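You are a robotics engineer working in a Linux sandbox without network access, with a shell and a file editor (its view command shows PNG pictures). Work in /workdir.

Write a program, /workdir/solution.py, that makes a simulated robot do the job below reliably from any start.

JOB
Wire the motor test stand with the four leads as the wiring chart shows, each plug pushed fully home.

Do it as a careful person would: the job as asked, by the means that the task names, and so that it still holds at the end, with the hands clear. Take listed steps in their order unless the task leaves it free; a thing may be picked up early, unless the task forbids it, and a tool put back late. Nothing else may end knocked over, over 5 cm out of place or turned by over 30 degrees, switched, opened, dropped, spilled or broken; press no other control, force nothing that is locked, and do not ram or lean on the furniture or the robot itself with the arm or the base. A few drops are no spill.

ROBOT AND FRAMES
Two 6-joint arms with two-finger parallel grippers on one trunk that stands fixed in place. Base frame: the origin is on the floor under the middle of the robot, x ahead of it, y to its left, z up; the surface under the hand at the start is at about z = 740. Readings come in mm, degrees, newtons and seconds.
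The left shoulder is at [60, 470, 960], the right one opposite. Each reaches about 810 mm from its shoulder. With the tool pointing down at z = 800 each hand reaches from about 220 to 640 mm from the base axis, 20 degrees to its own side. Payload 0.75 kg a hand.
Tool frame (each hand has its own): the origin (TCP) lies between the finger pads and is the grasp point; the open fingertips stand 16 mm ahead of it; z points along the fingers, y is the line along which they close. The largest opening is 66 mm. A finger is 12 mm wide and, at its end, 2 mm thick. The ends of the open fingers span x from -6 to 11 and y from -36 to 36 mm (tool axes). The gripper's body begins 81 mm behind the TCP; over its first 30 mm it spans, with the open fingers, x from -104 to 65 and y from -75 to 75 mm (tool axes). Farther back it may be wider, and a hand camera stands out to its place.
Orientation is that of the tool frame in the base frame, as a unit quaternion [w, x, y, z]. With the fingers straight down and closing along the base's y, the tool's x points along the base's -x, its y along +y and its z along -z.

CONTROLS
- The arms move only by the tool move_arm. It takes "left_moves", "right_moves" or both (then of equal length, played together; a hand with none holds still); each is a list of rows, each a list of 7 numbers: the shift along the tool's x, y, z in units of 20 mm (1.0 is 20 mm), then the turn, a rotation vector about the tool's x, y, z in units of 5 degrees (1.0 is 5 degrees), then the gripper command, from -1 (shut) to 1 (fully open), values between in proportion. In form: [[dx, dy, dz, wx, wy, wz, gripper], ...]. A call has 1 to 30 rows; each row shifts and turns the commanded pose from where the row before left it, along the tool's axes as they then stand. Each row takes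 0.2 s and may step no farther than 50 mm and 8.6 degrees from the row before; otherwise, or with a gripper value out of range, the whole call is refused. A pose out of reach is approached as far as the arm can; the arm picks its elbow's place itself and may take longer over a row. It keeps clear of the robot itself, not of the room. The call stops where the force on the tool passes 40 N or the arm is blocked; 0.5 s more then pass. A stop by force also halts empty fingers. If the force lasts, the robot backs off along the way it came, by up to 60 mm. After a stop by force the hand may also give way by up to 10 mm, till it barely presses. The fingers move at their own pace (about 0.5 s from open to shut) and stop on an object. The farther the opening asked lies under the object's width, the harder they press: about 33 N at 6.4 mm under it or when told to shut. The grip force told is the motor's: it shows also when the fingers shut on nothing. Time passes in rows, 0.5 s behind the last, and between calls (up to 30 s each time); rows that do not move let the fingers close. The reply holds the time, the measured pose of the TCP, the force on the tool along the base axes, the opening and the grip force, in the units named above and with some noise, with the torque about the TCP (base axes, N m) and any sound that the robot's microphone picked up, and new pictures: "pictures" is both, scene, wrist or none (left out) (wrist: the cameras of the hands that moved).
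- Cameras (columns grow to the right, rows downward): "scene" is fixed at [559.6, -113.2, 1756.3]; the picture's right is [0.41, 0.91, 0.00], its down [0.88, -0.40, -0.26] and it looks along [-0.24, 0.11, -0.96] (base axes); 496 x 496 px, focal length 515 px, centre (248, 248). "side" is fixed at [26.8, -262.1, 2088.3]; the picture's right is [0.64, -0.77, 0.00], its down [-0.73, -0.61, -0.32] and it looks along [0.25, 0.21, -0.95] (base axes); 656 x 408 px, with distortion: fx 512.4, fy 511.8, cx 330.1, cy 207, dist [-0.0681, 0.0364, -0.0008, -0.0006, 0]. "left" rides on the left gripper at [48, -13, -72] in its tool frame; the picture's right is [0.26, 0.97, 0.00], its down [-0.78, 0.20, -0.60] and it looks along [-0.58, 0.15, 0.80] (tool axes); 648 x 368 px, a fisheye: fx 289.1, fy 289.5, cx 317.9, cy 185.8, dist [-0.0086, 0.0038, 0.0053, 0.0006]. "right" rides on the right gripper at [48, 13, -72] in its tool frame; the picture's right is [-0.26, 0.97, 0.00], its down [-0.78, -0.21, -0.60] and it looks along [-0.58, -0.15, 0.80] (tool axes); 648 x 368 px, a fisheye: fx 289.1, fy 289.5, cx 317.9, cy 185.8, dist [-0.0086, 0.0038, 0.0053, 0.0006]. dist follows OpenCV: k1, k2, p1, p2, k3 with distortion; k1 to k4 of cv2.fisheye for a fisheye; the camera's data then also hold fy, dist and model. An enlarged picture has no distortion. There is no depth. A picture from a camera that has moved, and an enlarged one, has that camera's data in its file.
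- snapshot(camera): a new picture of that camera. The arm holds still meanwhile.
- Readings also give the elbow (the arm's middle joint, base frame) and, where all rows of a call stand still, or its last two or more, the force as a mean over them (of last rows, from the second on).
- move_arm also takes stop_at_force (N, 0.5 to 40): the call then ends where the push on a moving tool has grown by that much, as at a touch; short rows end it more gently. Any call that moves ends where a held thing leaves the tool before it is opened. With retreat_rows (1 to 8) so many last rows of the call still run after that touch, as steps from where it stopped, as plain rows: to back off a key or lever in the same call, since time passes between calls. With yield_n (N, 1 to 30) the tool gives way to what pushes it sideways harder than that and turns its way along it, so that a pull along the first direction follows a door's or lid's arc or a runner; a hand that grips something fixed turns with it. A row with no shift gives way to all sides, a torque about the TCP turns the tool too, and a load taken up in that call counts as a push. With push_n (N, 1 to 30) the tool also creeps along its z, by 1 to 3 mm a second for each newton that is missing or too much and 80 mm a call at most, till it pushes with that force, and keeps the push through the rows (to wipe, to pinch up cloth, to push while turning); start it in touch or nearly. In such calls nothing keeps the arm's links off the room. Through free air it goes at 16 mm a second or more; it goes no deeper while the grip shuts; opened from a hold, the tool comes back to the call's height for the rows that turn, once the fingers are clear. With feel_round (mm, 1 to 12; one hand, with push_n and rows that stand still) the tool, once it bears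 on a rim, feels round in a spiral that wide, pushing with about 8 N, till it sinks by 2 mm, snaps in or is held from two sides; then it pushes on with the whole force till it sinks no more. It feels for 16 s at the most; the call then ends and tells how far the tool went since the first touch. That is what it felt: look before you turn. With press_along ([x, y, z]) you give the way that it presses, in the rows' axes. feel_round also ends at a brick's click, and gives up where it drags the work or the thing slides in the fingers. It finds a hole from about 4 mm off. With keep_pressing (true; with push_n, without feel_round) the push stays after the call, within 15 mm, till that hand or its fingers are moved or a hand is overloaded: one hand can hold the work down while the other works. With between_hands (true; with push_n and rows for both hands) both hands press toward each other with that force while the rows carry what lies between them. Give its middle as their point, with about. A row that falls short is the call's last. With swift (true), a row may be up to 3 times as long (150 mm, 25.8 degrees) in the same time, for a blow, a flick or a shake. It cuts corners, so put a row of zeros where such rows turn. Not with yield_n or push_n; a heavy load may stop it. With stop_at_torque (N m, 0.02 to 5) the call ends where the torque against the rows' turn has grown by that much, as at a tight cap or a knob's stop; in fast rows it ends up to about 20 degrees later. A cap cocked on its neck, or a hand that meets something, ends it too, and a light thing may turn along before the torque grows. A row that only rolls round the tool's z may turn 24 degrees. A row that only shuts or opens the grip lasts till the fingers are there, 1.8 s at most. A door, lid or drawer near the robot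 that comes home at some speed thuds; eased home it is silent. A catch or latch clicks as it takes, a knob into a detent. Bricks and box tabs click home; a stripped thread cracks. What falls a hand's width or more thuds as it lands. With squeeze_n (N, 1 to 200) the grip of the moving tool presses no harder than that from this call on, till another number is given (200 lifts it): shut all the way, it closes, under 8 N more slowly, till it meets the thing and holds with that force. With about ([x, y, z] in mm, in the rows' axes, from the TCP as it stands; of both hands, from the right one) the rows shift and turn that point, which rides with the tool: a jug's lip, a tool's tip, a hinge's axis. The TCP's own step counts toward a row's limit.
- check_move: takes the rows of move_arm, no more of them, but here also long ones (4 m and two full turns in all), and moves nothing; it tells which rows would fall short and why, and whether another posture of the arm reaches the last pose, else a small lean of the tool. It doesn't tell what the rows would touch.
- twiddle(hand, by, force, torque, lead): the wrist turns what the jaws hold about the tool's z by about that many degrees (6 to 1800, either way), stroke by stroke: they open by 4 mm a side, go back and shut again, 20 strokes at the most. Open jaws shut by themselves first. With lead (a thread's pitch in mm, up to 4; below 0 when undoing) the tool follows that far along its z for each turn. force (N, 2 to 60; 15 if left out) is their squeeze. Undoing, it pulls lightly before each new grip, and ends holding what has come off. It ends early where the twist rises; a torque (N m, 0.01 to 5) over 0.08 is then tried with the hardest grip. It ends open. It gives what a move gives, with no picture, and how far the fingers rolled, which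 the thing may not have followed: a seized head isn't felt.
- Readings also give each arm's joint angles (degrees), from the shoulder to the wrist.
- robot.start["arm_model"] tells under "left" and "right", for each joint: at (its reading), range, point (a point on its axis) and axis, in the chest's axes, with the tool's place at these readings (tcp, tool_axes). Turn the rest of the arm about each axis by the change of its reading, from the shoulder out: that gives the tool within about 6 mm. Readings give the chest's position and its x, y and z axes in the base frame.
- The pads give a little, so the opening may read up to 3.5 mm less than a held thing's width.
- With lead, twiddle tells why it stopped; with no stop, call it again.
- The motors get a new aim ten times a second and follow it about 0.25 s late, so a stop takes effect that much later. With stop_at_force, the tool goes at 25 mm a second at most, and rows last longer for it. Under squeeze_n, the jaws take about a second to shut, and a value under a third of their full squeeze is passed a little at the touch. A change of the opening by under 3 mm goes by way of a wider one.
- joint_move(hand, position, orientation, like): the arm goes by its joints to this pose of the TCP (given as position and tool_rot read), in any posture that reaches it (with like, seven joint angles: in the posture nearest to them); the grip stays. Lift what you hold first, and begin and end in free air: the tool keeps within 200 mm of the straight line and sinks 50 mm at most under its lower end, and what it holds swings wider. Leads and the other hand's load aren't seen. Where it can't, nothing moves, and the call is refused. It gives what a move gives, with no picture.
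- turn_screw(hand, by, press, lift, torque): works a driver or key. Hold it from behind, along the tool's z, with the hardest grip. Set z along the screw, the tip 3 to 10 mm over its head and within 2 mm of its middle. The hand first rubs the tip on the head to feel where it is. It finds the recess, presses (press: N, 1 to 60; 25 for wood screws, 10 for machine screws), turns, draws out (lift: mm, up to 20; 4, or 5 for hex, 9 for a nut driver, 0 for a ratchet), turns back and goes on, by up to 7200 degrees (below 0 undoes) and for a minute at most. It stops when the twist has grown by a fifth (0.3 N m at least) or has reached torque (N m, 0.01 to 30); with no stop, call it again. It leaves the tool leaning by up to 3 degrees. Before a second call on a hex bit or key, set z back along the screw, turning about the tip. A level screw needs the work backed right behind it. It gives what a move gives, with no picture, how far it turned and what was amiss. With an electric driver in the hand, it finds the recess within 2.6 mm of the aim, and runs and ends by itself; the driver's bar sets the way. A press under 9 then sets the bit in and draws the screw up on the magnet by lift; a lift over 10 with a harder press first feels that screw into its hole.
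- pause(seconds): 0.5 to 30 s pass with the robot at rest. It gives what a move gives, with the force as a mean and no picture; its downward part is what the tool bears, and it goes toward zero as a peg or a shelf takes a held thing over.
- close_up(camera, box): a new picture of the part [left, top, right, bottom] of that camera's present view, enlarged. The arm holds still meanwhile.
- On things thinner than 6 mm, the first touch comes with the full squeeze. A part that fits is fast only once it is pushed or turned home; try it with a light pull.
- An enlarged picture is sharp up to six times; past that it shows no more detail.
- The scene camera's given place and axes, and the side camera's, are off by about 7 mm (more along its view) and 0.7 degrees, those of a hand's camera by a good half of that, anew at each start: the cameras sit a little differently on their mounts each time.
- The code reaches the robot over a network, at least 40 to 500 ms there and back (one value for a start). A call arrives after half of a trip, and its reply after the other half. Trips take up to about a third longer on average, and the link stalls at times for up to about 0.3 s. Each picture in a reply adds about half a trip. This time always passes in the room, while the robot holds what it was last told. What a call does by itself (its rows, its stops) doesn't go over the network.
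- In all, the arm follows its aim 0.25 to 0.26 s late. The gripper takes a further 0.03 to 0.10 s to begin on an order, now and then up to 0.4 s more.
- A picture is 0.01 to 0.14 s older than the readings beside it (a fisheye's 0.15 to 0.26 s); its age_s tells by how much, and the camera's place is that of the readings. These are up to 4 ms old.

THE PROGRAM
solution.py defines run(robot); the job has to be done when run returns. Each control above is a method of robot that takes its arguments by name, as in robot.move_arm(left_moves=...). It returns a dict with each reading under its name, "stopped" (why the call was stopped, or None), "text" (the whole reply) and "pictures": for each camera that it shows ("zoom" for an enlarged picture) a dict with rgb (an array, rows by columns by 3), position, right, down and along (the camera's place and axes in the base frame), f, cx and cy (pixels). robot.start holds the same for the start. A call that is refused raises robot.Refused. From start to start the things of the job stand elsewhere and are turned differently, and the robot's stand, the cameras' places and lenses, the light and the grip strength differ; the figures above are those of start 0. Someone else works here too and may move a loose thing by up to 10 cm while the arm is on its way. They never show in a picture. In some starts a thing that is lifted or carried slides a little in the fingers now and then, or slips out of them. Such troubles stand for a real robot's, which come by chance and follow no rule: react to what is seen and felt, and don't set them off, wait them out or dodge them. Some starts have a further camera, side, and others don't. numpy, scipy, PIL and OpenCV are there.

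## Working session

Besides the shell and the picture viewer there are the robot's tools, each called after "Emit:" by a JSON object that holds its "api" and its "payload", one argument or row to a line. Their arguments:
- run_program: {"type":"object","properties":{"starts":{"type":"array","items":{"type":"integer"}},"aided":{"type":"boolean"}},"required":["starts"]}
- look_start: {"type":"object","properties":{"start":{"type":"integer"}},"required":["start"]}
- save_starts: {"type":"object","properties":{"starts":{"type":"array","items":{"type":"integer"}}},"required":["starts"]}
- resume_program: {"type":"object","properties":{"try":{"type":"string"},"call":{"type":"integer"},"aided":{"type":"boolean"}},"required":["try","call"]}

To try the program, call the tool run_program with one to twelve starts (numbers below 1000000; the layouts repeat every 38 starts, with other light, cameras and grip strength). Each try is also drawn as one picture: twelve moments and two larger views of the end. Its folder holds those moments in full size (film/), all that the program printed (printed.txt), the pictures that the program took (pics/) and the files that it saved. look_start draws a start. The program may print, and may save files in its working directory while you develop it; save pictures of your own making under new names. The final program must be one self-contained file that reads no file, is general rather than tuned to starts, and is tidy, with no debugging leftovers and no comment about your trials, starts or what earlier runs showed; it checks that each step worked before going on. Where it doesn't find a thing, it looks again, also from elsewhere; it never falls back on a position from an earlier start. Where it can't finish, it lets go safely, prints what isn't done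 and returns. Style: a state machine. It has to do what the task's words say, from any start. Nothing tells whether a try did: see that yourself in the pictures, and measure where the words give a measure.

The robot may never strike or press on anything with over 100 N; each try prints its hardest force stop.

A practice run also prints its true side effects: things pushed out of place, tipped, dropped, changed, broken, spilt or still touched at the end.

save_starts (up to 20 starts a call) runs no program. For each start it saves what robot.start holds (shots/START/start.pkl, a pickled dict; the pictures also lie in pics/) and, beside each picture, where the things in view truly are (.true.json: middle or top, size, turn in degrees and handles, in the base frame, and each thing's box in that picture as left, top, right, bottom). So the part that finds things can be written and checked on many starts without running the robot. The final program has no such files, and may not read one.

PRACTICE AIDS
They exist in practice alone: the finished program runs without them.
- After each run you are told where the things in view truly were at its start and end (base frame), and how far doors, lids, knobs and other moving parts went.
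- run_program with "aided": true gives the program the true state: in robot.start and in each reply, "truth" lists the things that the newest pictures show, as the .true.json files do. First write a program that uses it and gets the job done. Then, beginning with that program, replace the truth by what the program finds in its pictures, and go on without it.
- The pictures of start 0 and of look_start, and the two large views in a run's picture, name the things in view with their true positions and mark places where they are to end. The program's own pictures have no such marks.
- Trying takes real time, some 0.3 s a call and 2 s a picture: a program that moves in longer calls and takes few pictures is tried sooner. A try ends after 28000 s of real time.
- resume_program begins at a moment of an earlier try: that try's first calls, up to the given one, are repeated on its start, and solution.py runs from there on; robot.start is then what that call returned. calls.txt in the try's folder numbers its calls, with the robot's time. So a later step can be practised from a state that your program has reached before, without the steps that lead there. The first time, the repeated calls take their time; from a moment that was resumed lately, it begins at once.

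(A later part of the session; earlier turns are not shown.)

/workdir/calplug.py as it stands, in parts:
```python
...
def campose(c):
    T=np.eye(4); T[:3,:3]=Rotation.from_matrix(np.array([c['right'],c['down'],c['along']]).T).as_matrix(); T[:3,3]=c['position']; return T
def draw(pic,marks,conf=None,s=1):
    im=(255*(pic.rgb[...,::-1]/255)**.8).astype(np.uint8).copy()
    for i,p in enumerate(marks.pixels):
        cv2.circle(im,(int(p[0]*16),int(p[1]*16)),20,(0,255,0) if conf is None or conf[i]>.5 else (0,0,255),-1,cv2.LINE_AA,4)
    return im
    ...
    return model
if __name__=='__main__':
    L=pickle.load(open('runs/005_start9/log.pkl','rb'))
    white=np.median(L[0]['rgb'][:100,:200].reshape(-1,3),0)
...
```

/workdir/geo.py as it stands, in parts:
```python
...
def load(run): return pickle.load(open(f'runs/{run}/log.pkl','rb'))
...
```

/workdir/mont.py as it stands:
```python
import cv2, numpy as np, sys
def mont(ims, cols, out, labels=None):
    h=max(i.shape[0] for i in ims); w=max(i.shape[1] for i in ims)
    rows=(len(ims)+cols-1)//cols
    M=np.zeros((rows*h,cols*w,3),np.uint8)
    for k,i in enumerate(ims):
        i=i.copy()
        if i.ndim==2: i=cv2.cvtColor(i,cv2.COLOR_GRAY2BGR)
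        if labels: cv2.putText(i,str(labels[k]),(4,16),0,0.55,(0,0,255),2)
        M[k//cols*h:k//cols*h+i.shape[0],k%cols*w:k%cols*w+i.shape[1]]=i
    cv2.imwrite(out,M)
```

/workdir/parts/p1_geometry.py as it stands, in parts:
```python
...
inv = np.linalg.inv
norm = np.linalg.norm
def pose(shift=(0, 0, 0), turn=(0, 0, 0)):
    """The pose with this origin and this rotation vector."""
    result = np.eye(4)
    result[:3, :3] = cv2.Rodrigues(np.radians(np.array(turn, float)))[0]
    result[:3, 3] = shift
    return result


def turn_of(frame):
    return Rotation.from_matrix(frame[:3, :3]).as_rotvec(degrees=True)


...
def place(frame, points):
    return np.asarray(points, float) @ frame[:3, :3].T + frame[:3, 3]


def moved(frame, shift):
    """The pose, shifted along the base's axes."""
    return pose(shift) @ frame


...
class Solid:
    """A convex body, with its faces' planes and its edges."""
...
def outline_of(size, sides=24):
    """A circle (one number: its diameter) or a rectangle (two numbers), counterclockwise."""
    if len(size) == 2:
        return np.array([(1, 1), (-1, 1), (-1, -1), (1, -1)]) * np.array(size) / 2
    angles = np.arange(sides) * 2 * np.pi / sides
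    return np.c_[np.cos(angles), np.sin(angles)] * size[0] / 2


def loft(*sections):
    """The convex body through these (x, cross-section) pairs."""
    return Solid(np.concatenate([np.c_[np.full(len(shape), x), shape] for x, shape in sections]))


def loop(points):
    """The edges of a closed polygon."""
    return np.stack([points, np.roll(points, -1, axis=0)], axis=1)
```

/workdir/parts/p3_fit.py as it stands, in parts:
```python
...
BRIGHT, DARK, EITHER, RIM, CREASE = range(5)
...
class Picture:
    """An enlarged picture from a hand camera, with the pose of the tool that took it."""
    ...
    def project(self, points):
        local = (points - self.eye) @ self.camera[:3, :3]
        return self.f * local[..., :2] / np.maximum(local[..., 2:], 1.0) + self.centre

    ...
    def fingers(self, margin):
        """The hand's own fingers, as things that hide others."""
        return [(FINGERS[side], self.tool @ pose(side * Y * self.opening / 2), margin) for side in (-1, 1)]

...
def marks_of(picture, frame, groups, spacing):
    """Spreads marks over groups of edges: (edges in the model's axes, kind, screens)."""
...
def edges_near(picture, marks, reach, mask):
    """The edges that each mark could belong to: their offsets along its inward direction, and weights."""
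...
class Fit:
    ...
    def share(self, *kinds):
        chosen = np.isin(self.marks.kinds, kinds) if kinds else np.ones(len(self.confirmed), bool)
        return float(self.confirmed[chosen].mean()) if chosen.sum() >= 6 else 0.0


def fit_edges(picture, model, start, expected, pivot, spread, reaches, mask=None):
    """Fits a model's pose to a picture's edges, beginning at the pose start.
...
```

View /workdir/start0/pics/000_scene.png

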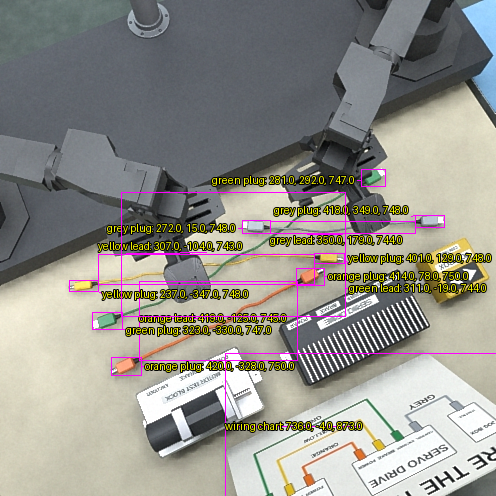

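```bash
cd /workdir; cat > /tmp/m.py <<'E'
import sys; sys.path.insert(0,'/workdir')
from geo import *
L=load('005_start9')
ims=[cv2.resize(L[i]['rgb'][...,::-1],(432,432),interpolation=cv2.INTER_AREA) for i in [0,1,2,3,4,5,6,7,8,21,22,23,24,25,26,27]]
mont(ims,4,'v/a.png',[0,1,2,3,4,5,6,7,8,21,22,23,24,25,26,27])
for i in [0,1,2,3,4,5,6,7,8,21,22,23,24,25,26,27]: print(i,L[i]['tag'],L[i]['side'],L[i]['p'],L[i]['f'])
E
python /tmp/m.py; cat shots/0/pics/*scene*.true.json | head -60; ls shots/0 shots/0/pics
```

```text
0 wide left [380.9 150.2 945. ] 474.0
1 wide left [400.3  31.7 931.1] 474.0
2 wide left [401.1 275.5 929.1] 474.0
3 wide left [400.3 246.8 904.8] 474.0
4 wide left [401.5  51.5 901.7] 474.0
5 wide left [427.6 138.2 856. ] 474.0
6 jog left [440.4 325.3 837.2] 898.6
7 jog left [440.1 350.6 847.4] 927.4
8 jog left [491.  299.5 895.4] 1070.4
21 wide right [ 375.5 -152.8  948.7] 474.0
22 wide right [396.4 -33.8 928. ] 474.0
23 wide right [ 396.8 -247.6  897.4] 474.0
24 wide right [399.4 -22.7 899.3] 474.0
25 wide right [ 426.3 -118.5  853.2] 474.0
26 hand right [373.5 -59.4 928.9] 713.1
27 hand right [373.5 -59.4 928.9] 713.1
{"time_s": 0.0, "things": [{"name": "orange lead", "centre": [419.0, -125.0, 745.0], "corners": [[415.0, 45.0, 750.0], [420.0, -295.0, 750.0], [420.0, -295.0, 750.0], [415.0, 45.0, 750.0]], "top_z": 751.0, "box": [139, 281, 297, 360]}, {"name": "orange plug", "centre": [414.0, 78.0, 750.0], "size": [21.0, 21.0, 46.0], "yaw": 1.0, "tilt": 90, "foot_top_z": [740.0, 761.0], "box": [296, 268, 324, 285]}, {"name": "orange plug", "centre": [420.0, -328.0, 750.0], "size": [21.0, 21.0, 46.0], "yaw": -179.0, "tilt": 90, "foot_top_z": [740.0, 761.0], "box": [111, 357, 141, 375]}, {"name": "grey lead", "centre": [350.0, 179.0, 744.0], "corners": [[288.0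, 43.0, 748.0], [288.0, 43.0, 748.0], [405.0, 319.0, 748.0], [405.0, 319.0, 748.0]], "top_z": 749.0, "box": [270, 221, 415, 233]}, {"name": "grey plug", "centre": [418.0, 349.0, 748.0], "size": [21.0, 17.0, 45.0], "yaw": -23.0, "tilt": 90, "foot_top_z": [740.0, 757.0], "box": [415, 215, 444, 227]}, {"name": "grey plug", "centre": [272.0, 15.0, 748.0], "size": [21.0, 17.0, 45.0], "yaw": 150.0, "tilt": 90, "foot_top_z": [740.0, 757.0], "box": [242, 220, 270, 233]}, {"name": "yellow lead", "centre": [307.0, -104.0, 743.0], "corners": [[246.0, -315.0, 748.0], [246.0, -315.0, 748.0], [384.0, 101.0, 748.0], [384.0, 101.0, 748.0]], "top_z": 749.0, "box": [98, 254, 314, 284]}, {"name": "yellow plug", "centre": [401.0, 129.0, 748.0], "size": [16.0, 16.0, 46.0], "yaw": -31.0, "tilt": 90, "foot_top_z": [740.0, 756.0], "box": [314, 253, 344, 263]}, {"name": "yellow plug", "centre": [237.0, -347.0, 748.0], "size": [16.0, 16.0, 46.0], "yaw": 164.0, "tilt": 90, "foot_top_z": [740.0, 756.0], "box": [69, 280, 98, 291]}, {"name": "green lead", "centre": [311.0, -19.0, 744.0], "corners": [[283.0, 259.0, 747.0], [326.0, -297.0, 747.0], [326.0, -297.0, 747.0], [283.0, 259.0, 747.0]], "top_z": 747.0, "box": [121, 192, 345, 316]}, {"name": "green plug", "centre": [281.0, 292.0, 747.0], "size": [23.0, 14.0, 45.0], "yaw": 4.0, "tilt": 90, "foot_top_z": [740.0, 754.0], "box": [361, 169, 385, 186]}, {"name": "green plug", "centre": [323.0, -330.0, 747.0], "size": [23.0, 14.0, 45.0], "yaw": 175.0, "tilt": 90, "foot_top_z": [740.0, 754.0], "box": [92, 312, 122, 329]}, {"name": "wiring chart", "centre": [736.0, -4.0, 873.0], "size": [420.0, 193.0, 265.0], "yaw": -90.0, "tilt": 0, "foot_top_z": [740.0, 1005.0], "box": [225, 353, 496, 496]}]}shots/0:
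pics
start.pkl

shots/0/pics:
000_left.json
000_left.png
000_left.true.json
000_right.json
000_right.png
000_right.true.json
000_scene.json
000_scene.png
000_scene.true.json
000_side.json
000_side.png
000_side.true.json
```

View /workdir/v/a.png

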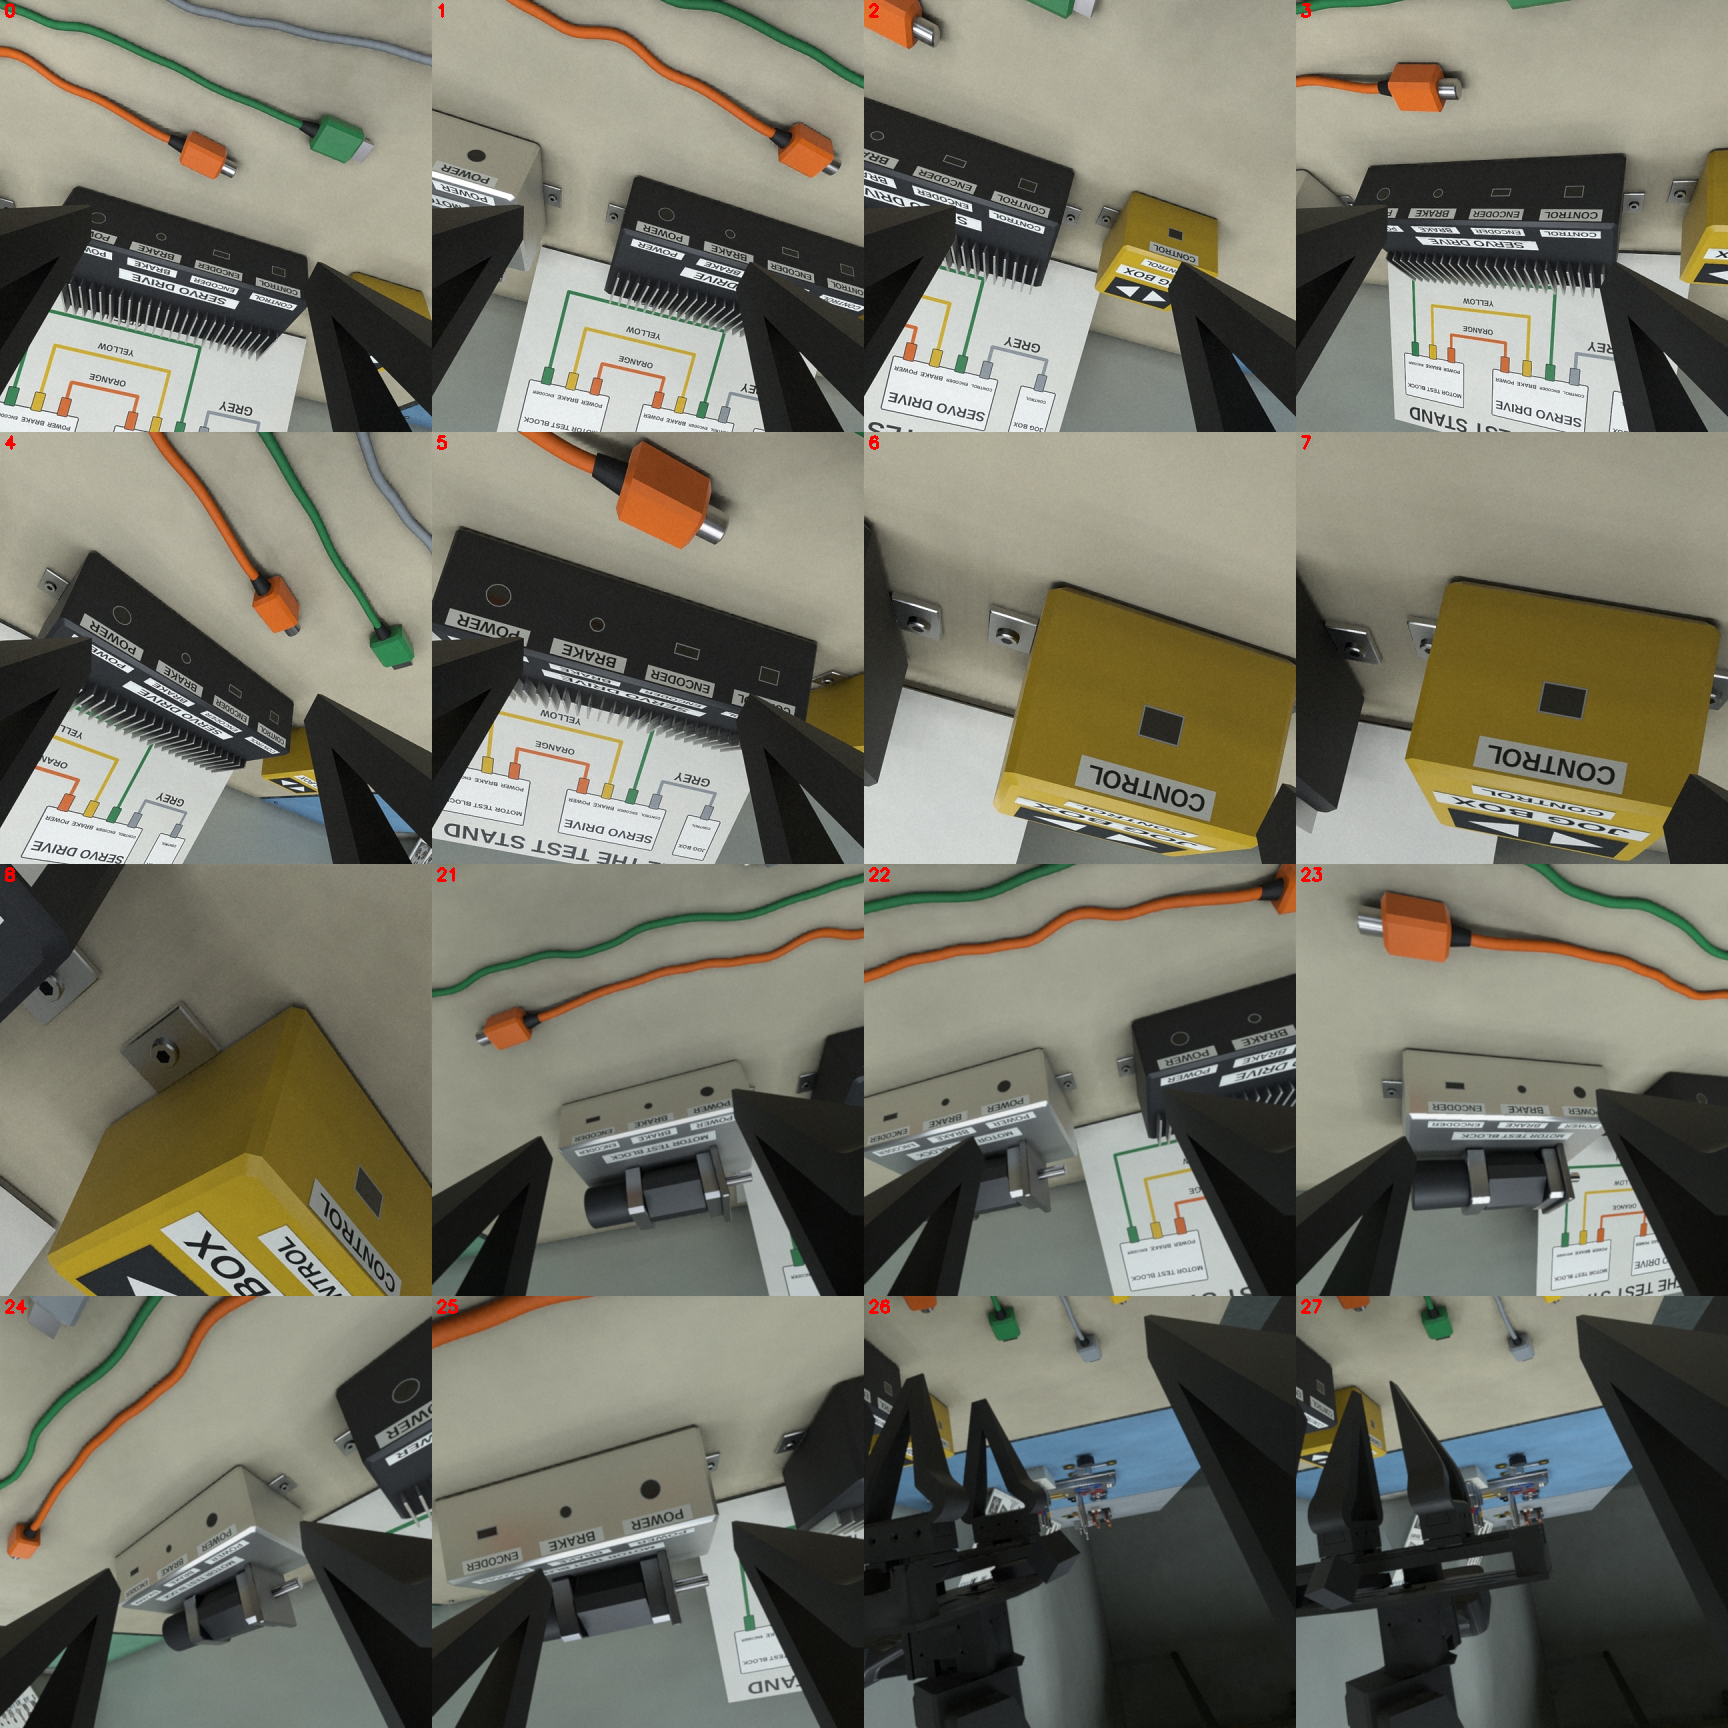

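```bash
cd /workdir; cat > /tmp/m.py <<'E'
import sys; sys.path.insert(0,'/workdir')
from geo import *
L=load('005_start9')
ims=[(255*(L[i]['rgb'][...,::-1]/255)**.7).astype(np.uint8) for i in [3,5,7,8,23,25]]
mont(ims,3,'v/a.png',[3,5,7,8,23,25])
E
python /tmp/m.py
```

```text
(no output)
```

View /workdir/v/a.png

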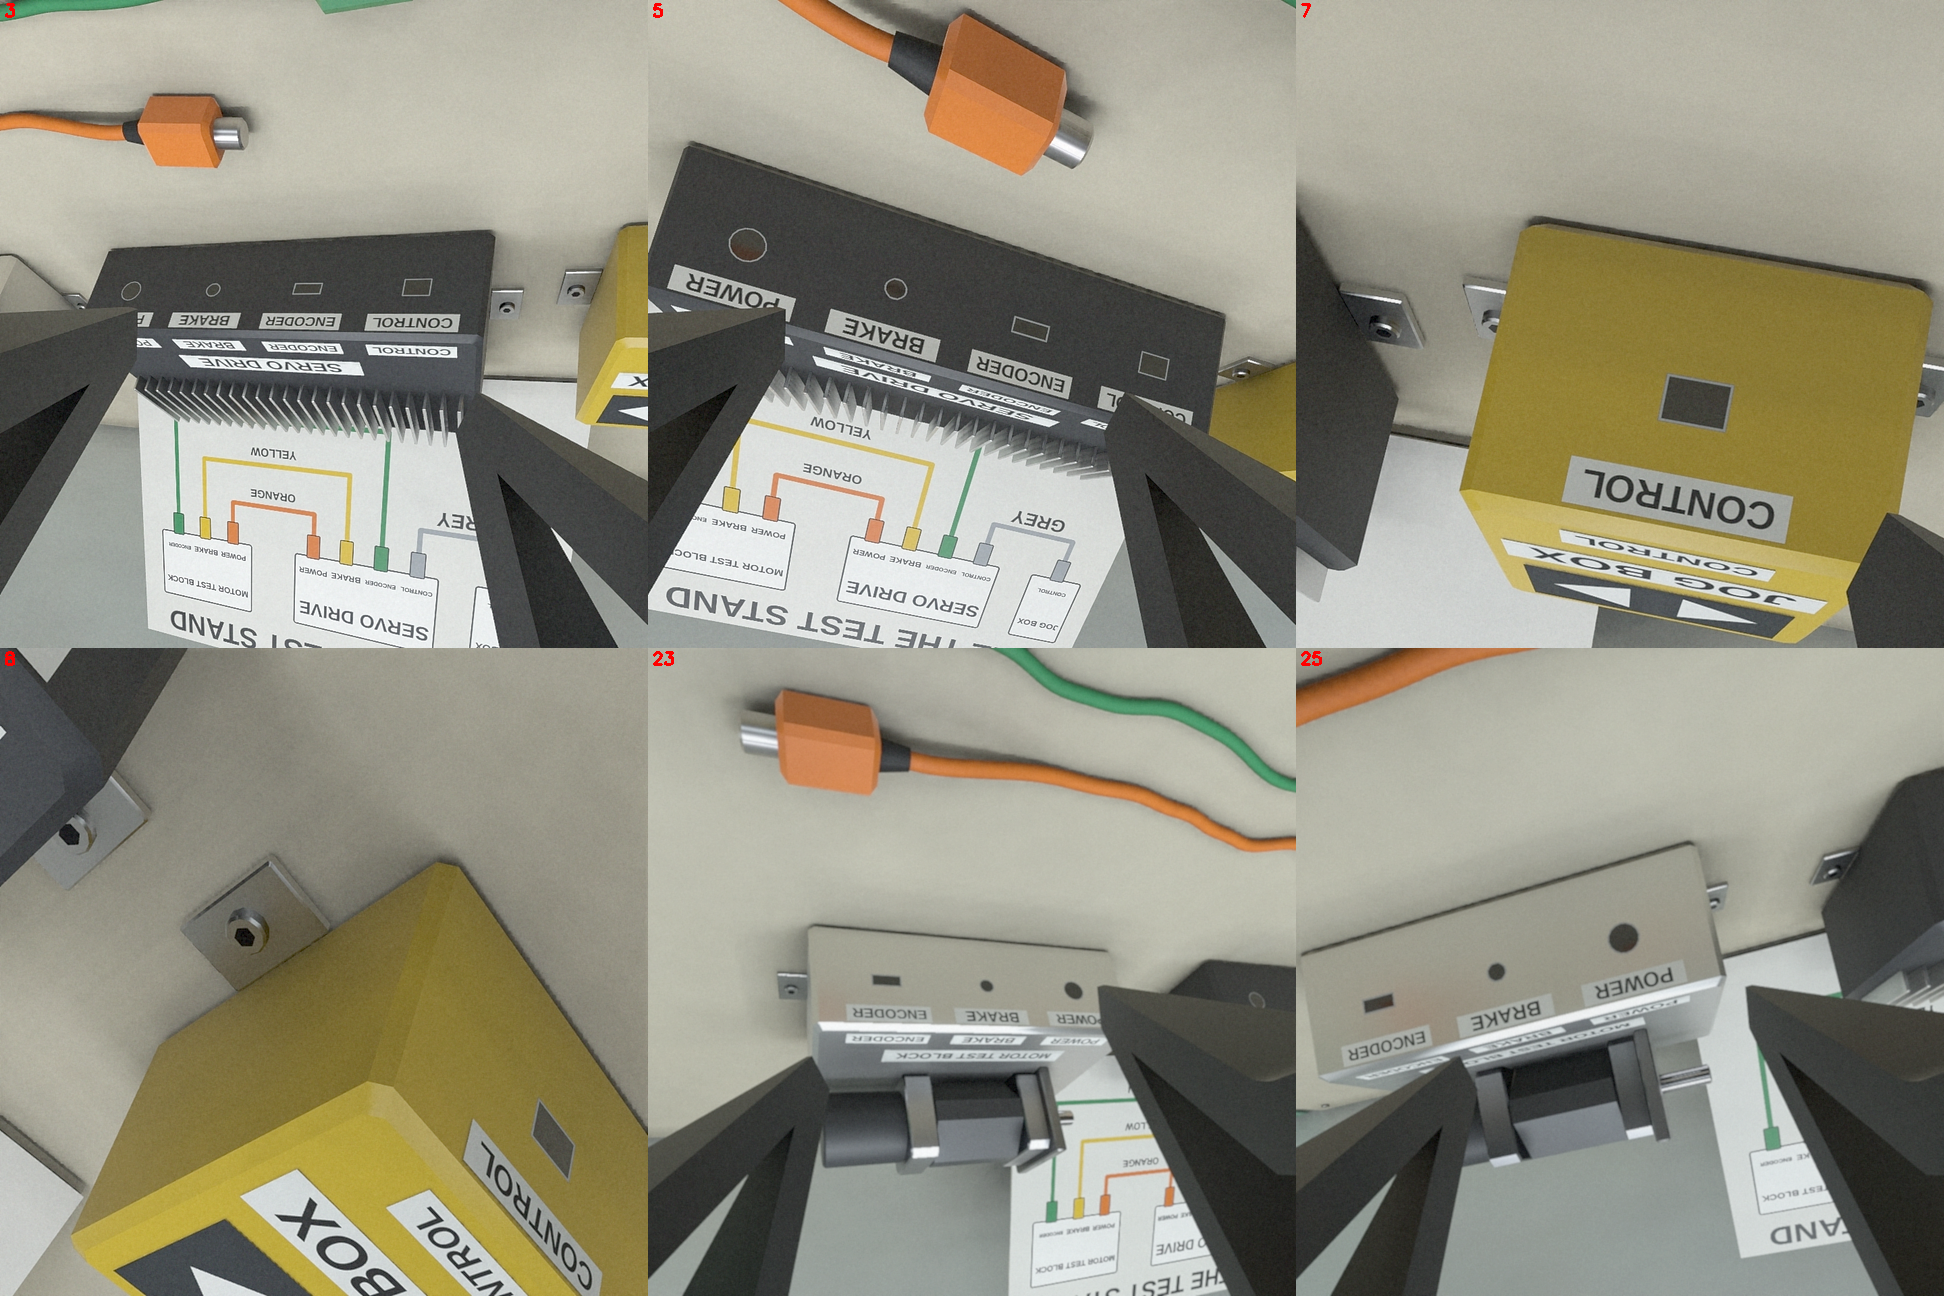

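```bash
cd /workdir; cat > caldev.py <<'E'
from calplug import *
FINGERS={s:loft((0,np.array([(0,0),(0,1),(1,0)])),(1,np.array([(0,0)]))) for s in(-1,1)}
def finger(s):
    pts=[]
    for z in(16,-50):
        b=16-z
        pts+=[(-5.5-.38*b,s*.106*b,z),(5.5+.19*b,s*.106*b,z),(-5.5-.38*b,s*(2+.47*b),z),(5.5+.19*b,s*(2+.47*b),z)]
    return Solid(pts)
FINGERS={s:finger(s) for s in(-1,1)}
def toolpose(c):
    T=np.eye(4); T[:3,:3]=c['R']; T[:3,3]=c['p']; return T
SOCK={'servo':[('o',-90),('y',-30),('g',30),('c',90)],'motor':[('o',60),('y',0),('g',-60)],'jog':[('c',0)]}
NAMES='W z0 z1 ch lw la lb tw ta tb nw na nb o y gw gh cw chh'.split()
def edges(dev,d):
    p=dict(zip(NAMES,d)); G=[]
    size={'o':[p['o']],'y':[p['y']],'g':[p['gw'],p['gh']],'c':[p['cw'],p['chh']]}
    lab=BRIGHT if dev!='motor' else EITHER
    for k,y in SOCK[dev]:
        o=outline_of(size[k],16); G.append((loop(np.c_[0*o[:,0],y+o[:,0],o[:,1]][::-1]),DARK))
        o=outline_of([p['lw'],p['lb']-p['la']]); G.append((loop(np.c_[0*o[:,0],y+o[:,0],o[:,1]+(p['la']+p['lb'])/2][::-1]),lab))
        o=outline_of([p['tb']-p['ta'],p['tw']]); G.append((loop(np.c_[o[:,0]+(p['ta']+p['tb'])/2,y+o[:,1],0*o[:,0]+p['z1']]),BRIGHT))
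    o=outline_of([p['nb']-p['na'],p['nw']]); G.append((loop(np.c_[o[:,0]+(p['na']+p['nb'])/2,o[:,1],0*o[:,0]+p['z1']]),BRIGHT))
    w=p['W']/2-p['ch']
    o=np.array([(0,-w,p['z0']+p['ch']),(0,-w,p['z1']-p['ch']),(0,w,p['z1']-p['ch']),(0,w,p['z0']+p['ch'])])
    G.append((loop(o),EITHER))
    G.append((np.array([[(p['ch'],-w,p['z1']),(p['ch'],w,p['z1'])]]),EITHER))
    return G
def mkd(dev,d):
    G=edges(dev,d)
    return lambda pic,frame,reach:[(e,k,pic.fingers(5)) for e,k in G]
def pnp(pic,P,U):
    K=np.array([[pic.f,0,pic.centre[0]],[0,pic.f,pic.centre[1]],[0,0,1]])
    def res(x): return (pic.project(place(pose(x[:3],x[3:]),P))-U).ravel()
    s=least_squares(lambda x:np.r_[res(x),x[3:]*.3],[528,pic.eye[1],774,0,0,0]); print('pnp',s.x,abs(s.fun).max()); return pose(s.x[:3],s.x[3:])
if __name__=='__main__':
    L=pickle.load(open('runs/005_start9/log.pkl','rb'))
    white=np.ones(3)*150
    def P(i): return Picture(L[i],toolpose(L[i]),inv(toolpose(L[i]))@campose(L[i]),66,white)
    init={'servo':{3:([(0,-90,0),(0,-30,0),(0,30,0),(0,90,0),(0,-122,-32),(0,122,-32)],[(131,291),(213,290),(307,288),(417,287),(110,250),(493,231)]),
                   5:([(0,-90,0),(0,-30,0),(0,30,0),(0,90,0),(0,-122,-32),(0,122,-32)],[(100,244),(248,288),(382,329),(505,366),(40,145),(577,315)])},
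          'jog':{7:([(0,0,0),(0,-23,16),(0,23,16),(0,23,26),(0,-23,26),(0,-37,-31),(0,37,-31)],[(400,402),(275,457),(496,496),(491,543),(266,500),(228,235),(633,297)])},
          'motor':{23:([(0,-60,0),(0,0,0),(0,60,0),(0,-93,-32),(0,93,-32)],[(238,332),(338,338),(425,342),(163,280),(458,304)]),
                   25:([(0,-60,0),(0,0,0),(0,60,0),(0,-93,-32),(0,93,-32)],[(82,354),(200,323),(327,290),(5,308),(395,197)])}}
    more={'servo':[0,1,2,4],'jog':[6,8,2],'motor':[21,22,24,1]}
    D={'servo':[250,-34,30,3,46,16,26,46,8,18,120,26,42,12.6,7.6,14.6,5.6,12.6,8.6],'motor':[192,-34,30,3,46,16,26,46,8,18,120,26,42,12.6,7.6,14.6,5.6,12.6,8.6],'jog':[80,-34,30,3,46,16,26,46,8,18,66,26,42,12.6,7.6,14.6,5.6,12.6,8.6]}
    ims=[]
    for dev in D:
        d=np.array(D[dev],float); pics=[];T=[]
        for i,(p,u) in init[dev].items(): pics.append(P(i)); T.append(pnp(pics[-1],np.array(p,float),np.array(u,float)))
        for rnd in range(2):
          if rnd:
            for i in more[dev]:
                pic=P(i); best=None
                for dy in(-10,0,10):
                  for dz in(-10,0,10):
                   for dx in (-10,0,10):
                    T0=moved(T[0],[dx,dy,dz]); f=fit_edges(pic,mkd(dev,d),T0,T0,pic.tool,[15,15,15,3,3,3],[25,16,9,5])
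                    if best is None or f.confirmed.sum()>best.confirmed.sum(): best=f
                print(i,best.share())
                if best.share()>.55: pics.append(pic); T.append(best.frame)
          for it in range(6):
            obs=[]
            for k,pic in enumerate(pics):
                G=edges(dev,d); E=np.concatenate([e for e,_ in G])
                M=marks_of(pic,T[k],mkd(dev,d)(pic,T[k],5),5); off,w=edges_near(pic,M,9 if it<3 else 4,None)
                sc=w*np.exp(-.5*(off/(4 if it<2 and not rnd else 2))**2); j=sc.argmax(1); ok=sc.max(1)>.15
                loc=place(inv(T[k]),M.points)
                dirs=E[:,1]-E[:,0]; t=np.clip(((loc[:,None]-E[:,0])*dirs).sum(2)/(dirs**2).sum(1),0,1); dist=norm(E[:,0]+t[...,None]*dirs-loc[:,None],axis=2); e=dist.argmin(1)
                obs.append((e[ok],t[np.arange(len(e)),e][ok],(M.pixels+off[np.arange(len(j)),j][:,None]*M.inward)[ok],M.inward[ok]))
                if it==5 and rnd: ims.append(draw(pic,M,sc.max(1)*3*(abs(off[np.arange(len(j)),j])<1.3))); print('  ',T[k][:3,3],turn_of(T[k]))
            n=len(d)
            def res(x):
                dd=x[:n]; E=np.concatenate([e for e,_ in edges(dev,dd)]); r=[]
                for k,(idx,t,px,nn) in enumerate(obs):
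                    e=x[n+6*k:n+6+6*k]; Pp=place(T[k]@pose(e[:3],e[3:]),E[idx,0]*(1-t[:,None])+E[idx,1]*t[:,None])
                    r.append(((pics[k].project(Pp)-px)*nn).sum(1))
                return np.concatenate(r+[(dd-D[dev])*.3,[(dd[4]-LW)*300] if dev=='jog' else []])
            s=least_squares(res,np.r_[d,np.zeros(6*len(T))],loss='soft_l1',f_scale=.5,max_nfev=12); d=s.x[:n]
            for k in range(len(T)): e=s.x[n+6*k:n+6+6*k]; T[k]=T[k]@pose(e[:3],e[3:])
          print(dev,' '.join(f'{a}={b:.2f}' for a,b in zip(NAMES,d)),np.median(abs(s.fun)))
        if dev=='servo': LW=d[4]
    mont(ims[:3]+ims[-7:][:6],3,'v/a.png')
E
time python caldev.py
```

```text
pnp [518.17 150.09 768.23   4.28   1.65  -0.57] 1.285073832883435
pnp [539.1  143.15 788.44   2.52  -0.3   -0.49] 2.649733486240848Traceback (most recent call last):
  File "/workdir/caldev.py", line 65, in <module>
    M=marks_of(pic,T[k],mkd(dev,d)(pic,T[k],5),5); off,w=edges_near(pic,M,9 if it<3 else 4,None)
                        ~~~~~~~~~~^^^^^^^^^^^^
  File "/workdir/caldev.py", line 30, in <lambda>
    return lambda pic,frame,reach:[(e,k,pic.fingers(5)) for e,k in G]
                                        ~~~~~~~~~~~^^^
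  File "<string>", line 36, in fingers
NameError: name 'FINGERS' is not defined

real	0m1.019s
user	0m0.853s
sys	0m0.209s
```

View /workdir/v/a.png

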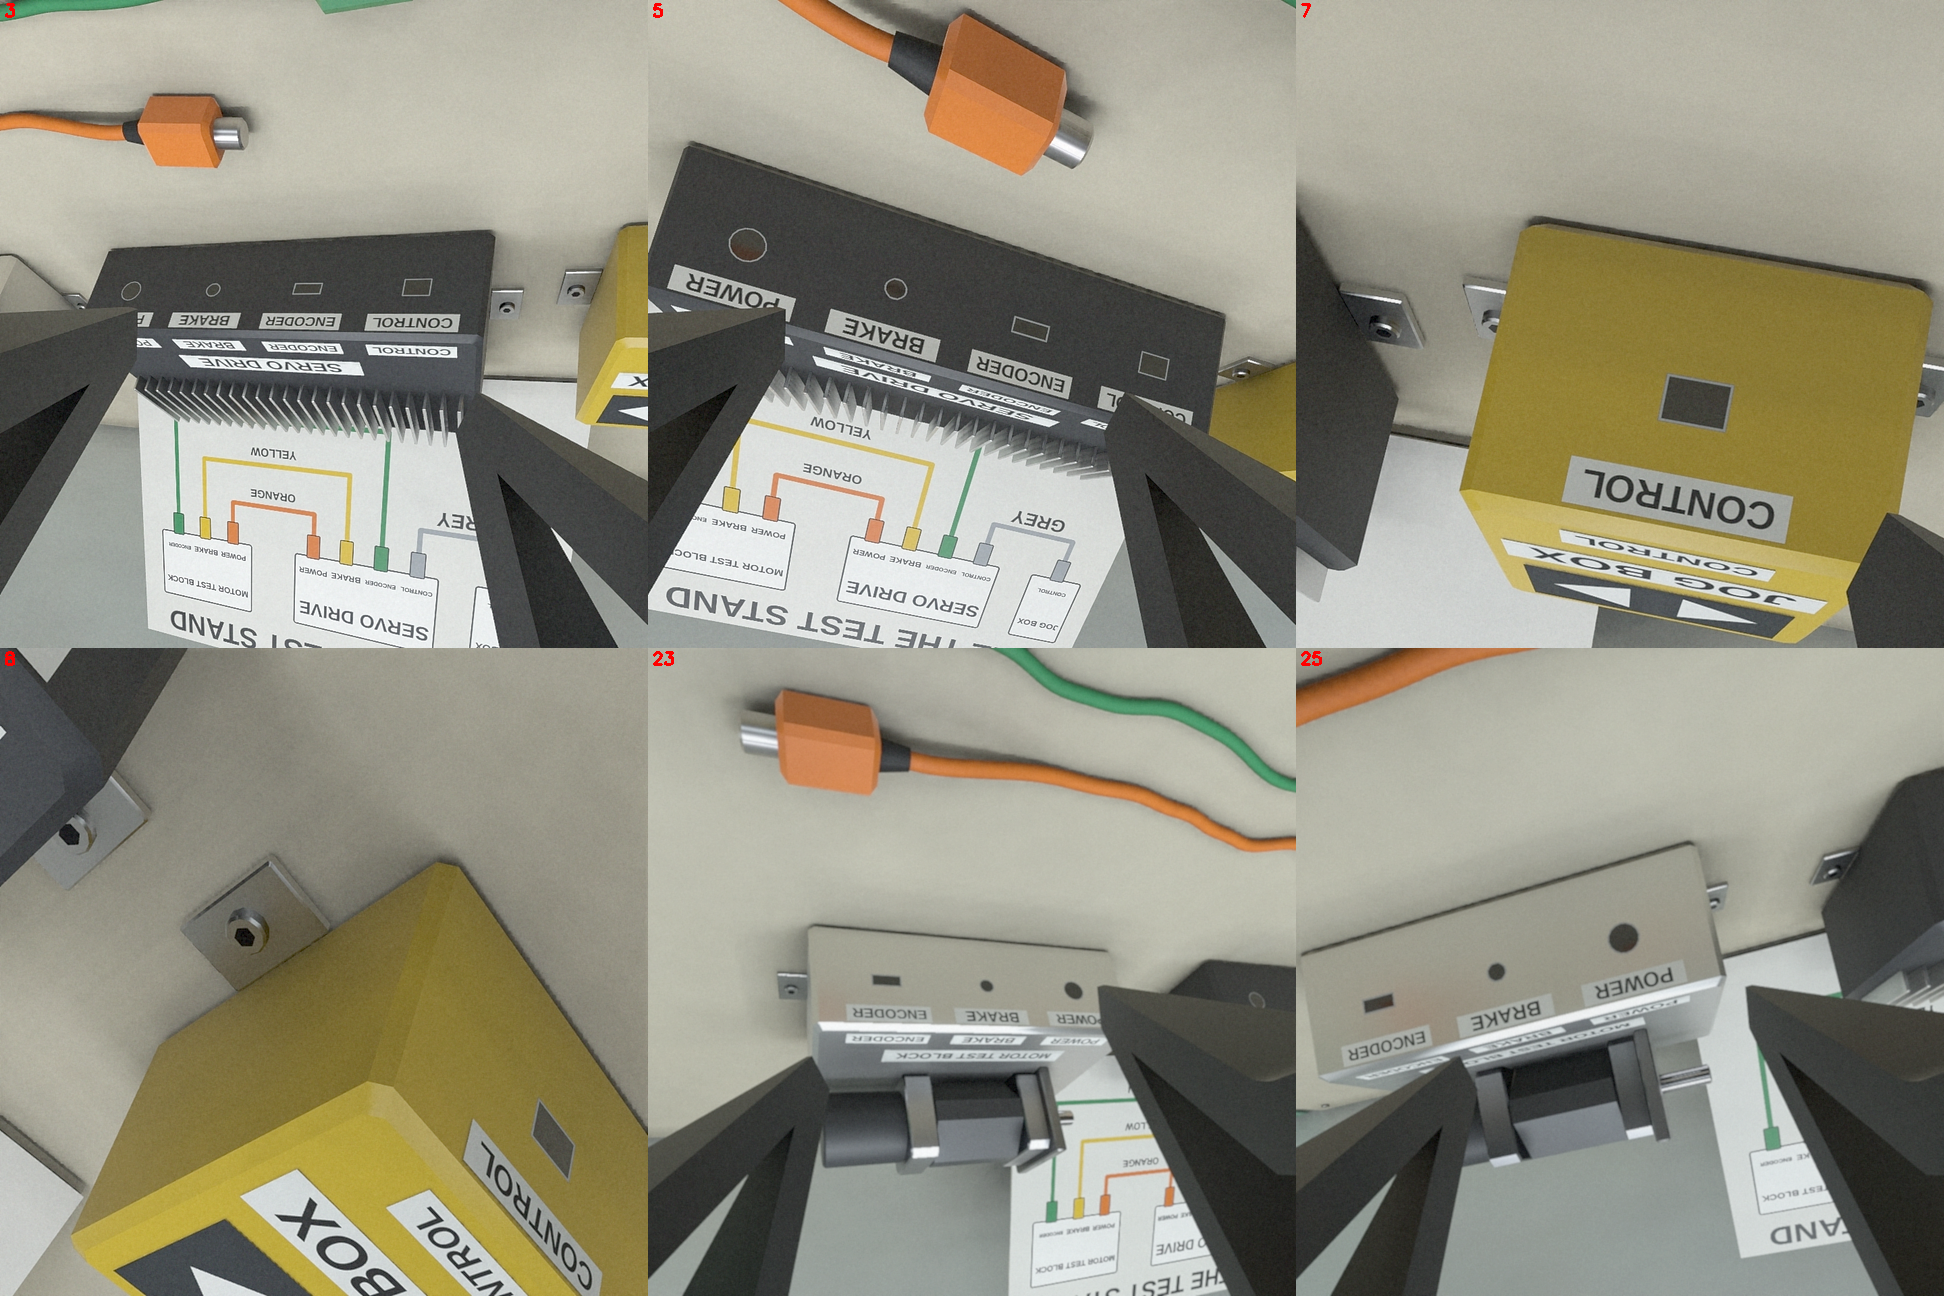

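```bash
cd /workdir; sed -i 's/^FINGERS={s:loft.*$//; s/^FINGERS={s:finger(s) for s in(-1,1)}/import calplug; FINGERS=calplug.FINGERS={s:finger(s) for s in(-1,1)}/' caldev.py; time python caldev.py && python -c "
import cv2; i=cv2.imread('v/a.png'); cv2.imwrite('v/b.png',cv2.resize(i,None,fx=.8,fy=.8,interpolation=cv2.INTER_AREA))"
```

```text
pnp [518.17 150.09 768.23   4.28   1.65  -0.57] 1.285073832883435
pnp [539.1  143.15 788.44   2.52  -0.3   -0.49] 2.649733486240848
servo W=255.42 z0=-37.43 z1=30.61 ch=4.69 lw=46.15 la=15.89 lb=25.85 tw=46.10 ta=4.92 tb=15.94 nw=119.36 na=23.72 nb=40.27 o=12.44 y=7.03 gw=14.45 gh=5.39 cw=12.16 chh=8.44 0.1746482214646542
0 0.9731343283582089
1 0.8851351351351351
2 0.9341556944002949
4 0.45200102576628814
   [519.03 149.72 767.28] [ 3.9   2.02 -0.96]
   [540.07 143.21 788.88] [ 2.53 -2.68 -0.81]
   [532.56 155.26 781.75] [ 4.26  0.95 -0.25]
   [533.63 154.28 791.89] [ 3.15  0.11 -0.56]
   [528.05 154.35 771.71] [ 4.13  1.32 -0.35]
servo W=258.01 z0=-38.30 z1=30.49 ch=4.86 lw=46.18 la=15.57 lb=25.56 tw=46.10 ta=5.09 tb=16.16 nw=119.93 na=24.28 nb=40.79 o=11.51 y=6.34 gw=14.25 gh=4.68 cw=11.75 chh=7.73 0.16932125897383216
pnp [ 531.7  -172.44  776.99   -1.81   -0.8    -1.47] 2.9833767802957993
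pnp [ 536.49 -177.37  779.23   -0.28    2.77    0.15] 3.504972395395612
motor W=200.32 z0=-36.17 z1=30.31 ch=3.10 lw=46.04 la=16.04 lb=27.24 tw=46.33 ta=6.70 tb=17.34 nw=120.37 na=24.24 nb=40.17 o=13.06 y=7.76 gw=15.27 gh=6.04 cw=12.60 chh=8.60 0.11793166307004996
21 0.9552238805970149
22 0.9146485956515479
24 0.931988785841886
1 0.9179934965537625
   [ 540.57 -168.4   770.26] [-0.32 -0.31 -0.02]
   [ 542.05 -179.18  776.47] [-1.15 -0.37 -0.93]
   [ 535.11 -172.21  767.21] [-0.45  0.22  0.45]
   [ 538.08 -175.21  770.81] [-0.81  0.36  0.25]
   [ 533.53 -179.04  770.72] [-0.9   0.99  0.34]
   [ 534.89 -154.9   771.4 ] [ 3.31 -1.77 -0.45]
motor W=200.36 z0=-36.00 z1=30.45 ch=3.10 lw=46.09 la=16.00 lb=27.37 tw=46.39 ta=6.39 tb=17.08 nw=120.46 na=24.21 nb=39.86 o=12.97 y=7.60 gw=15.26 gh=6.06 cw=12.60 chh=8.60 0.14056927408696224
pnp [529.53 354.43 794.29   0.48  -5.98  -1.11] 21.06695238084015
jog W=79.99 z0=-34.98 z1=29.85 ch=3.40 lw=46.18 la=15.93 lb=25.43 tw=46.00 ta=8.71 tb=17.85 nw=66.05 na=23.74 nb=42.70 o=12.60 y=7.60 gw=14.60 gh=5.60 cw=11.95 chh=7.68 0.05752243366897466
6 0.6938217017747208
8 0.5416514531098405
2 0.6396396396396397
   [516.06 354.91 799.45] [ 0.49 -7.84 -2.61]
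   [521.03 345.51 796.97] [ 1.54 -2.2  -2.22]
   [508.63 368.23 806.08] [ 4.49  0.35 -0.33]
jog W=74.27 z0=-33.32 z1=27.41 ch=3.24 lw=46.18 la=14.31 lb=23.22 tw=45.98 ta=8.12 tb=16.86 nw=61.96 na=22.77 nb=42.71 o=12.60 y=7.60 gw=14.60 gh=5.60 cw=11.21 chh=8.24 0.1511587362831045
real	0m18.601s
user	0m23.551s
sys	0m0.295s
```

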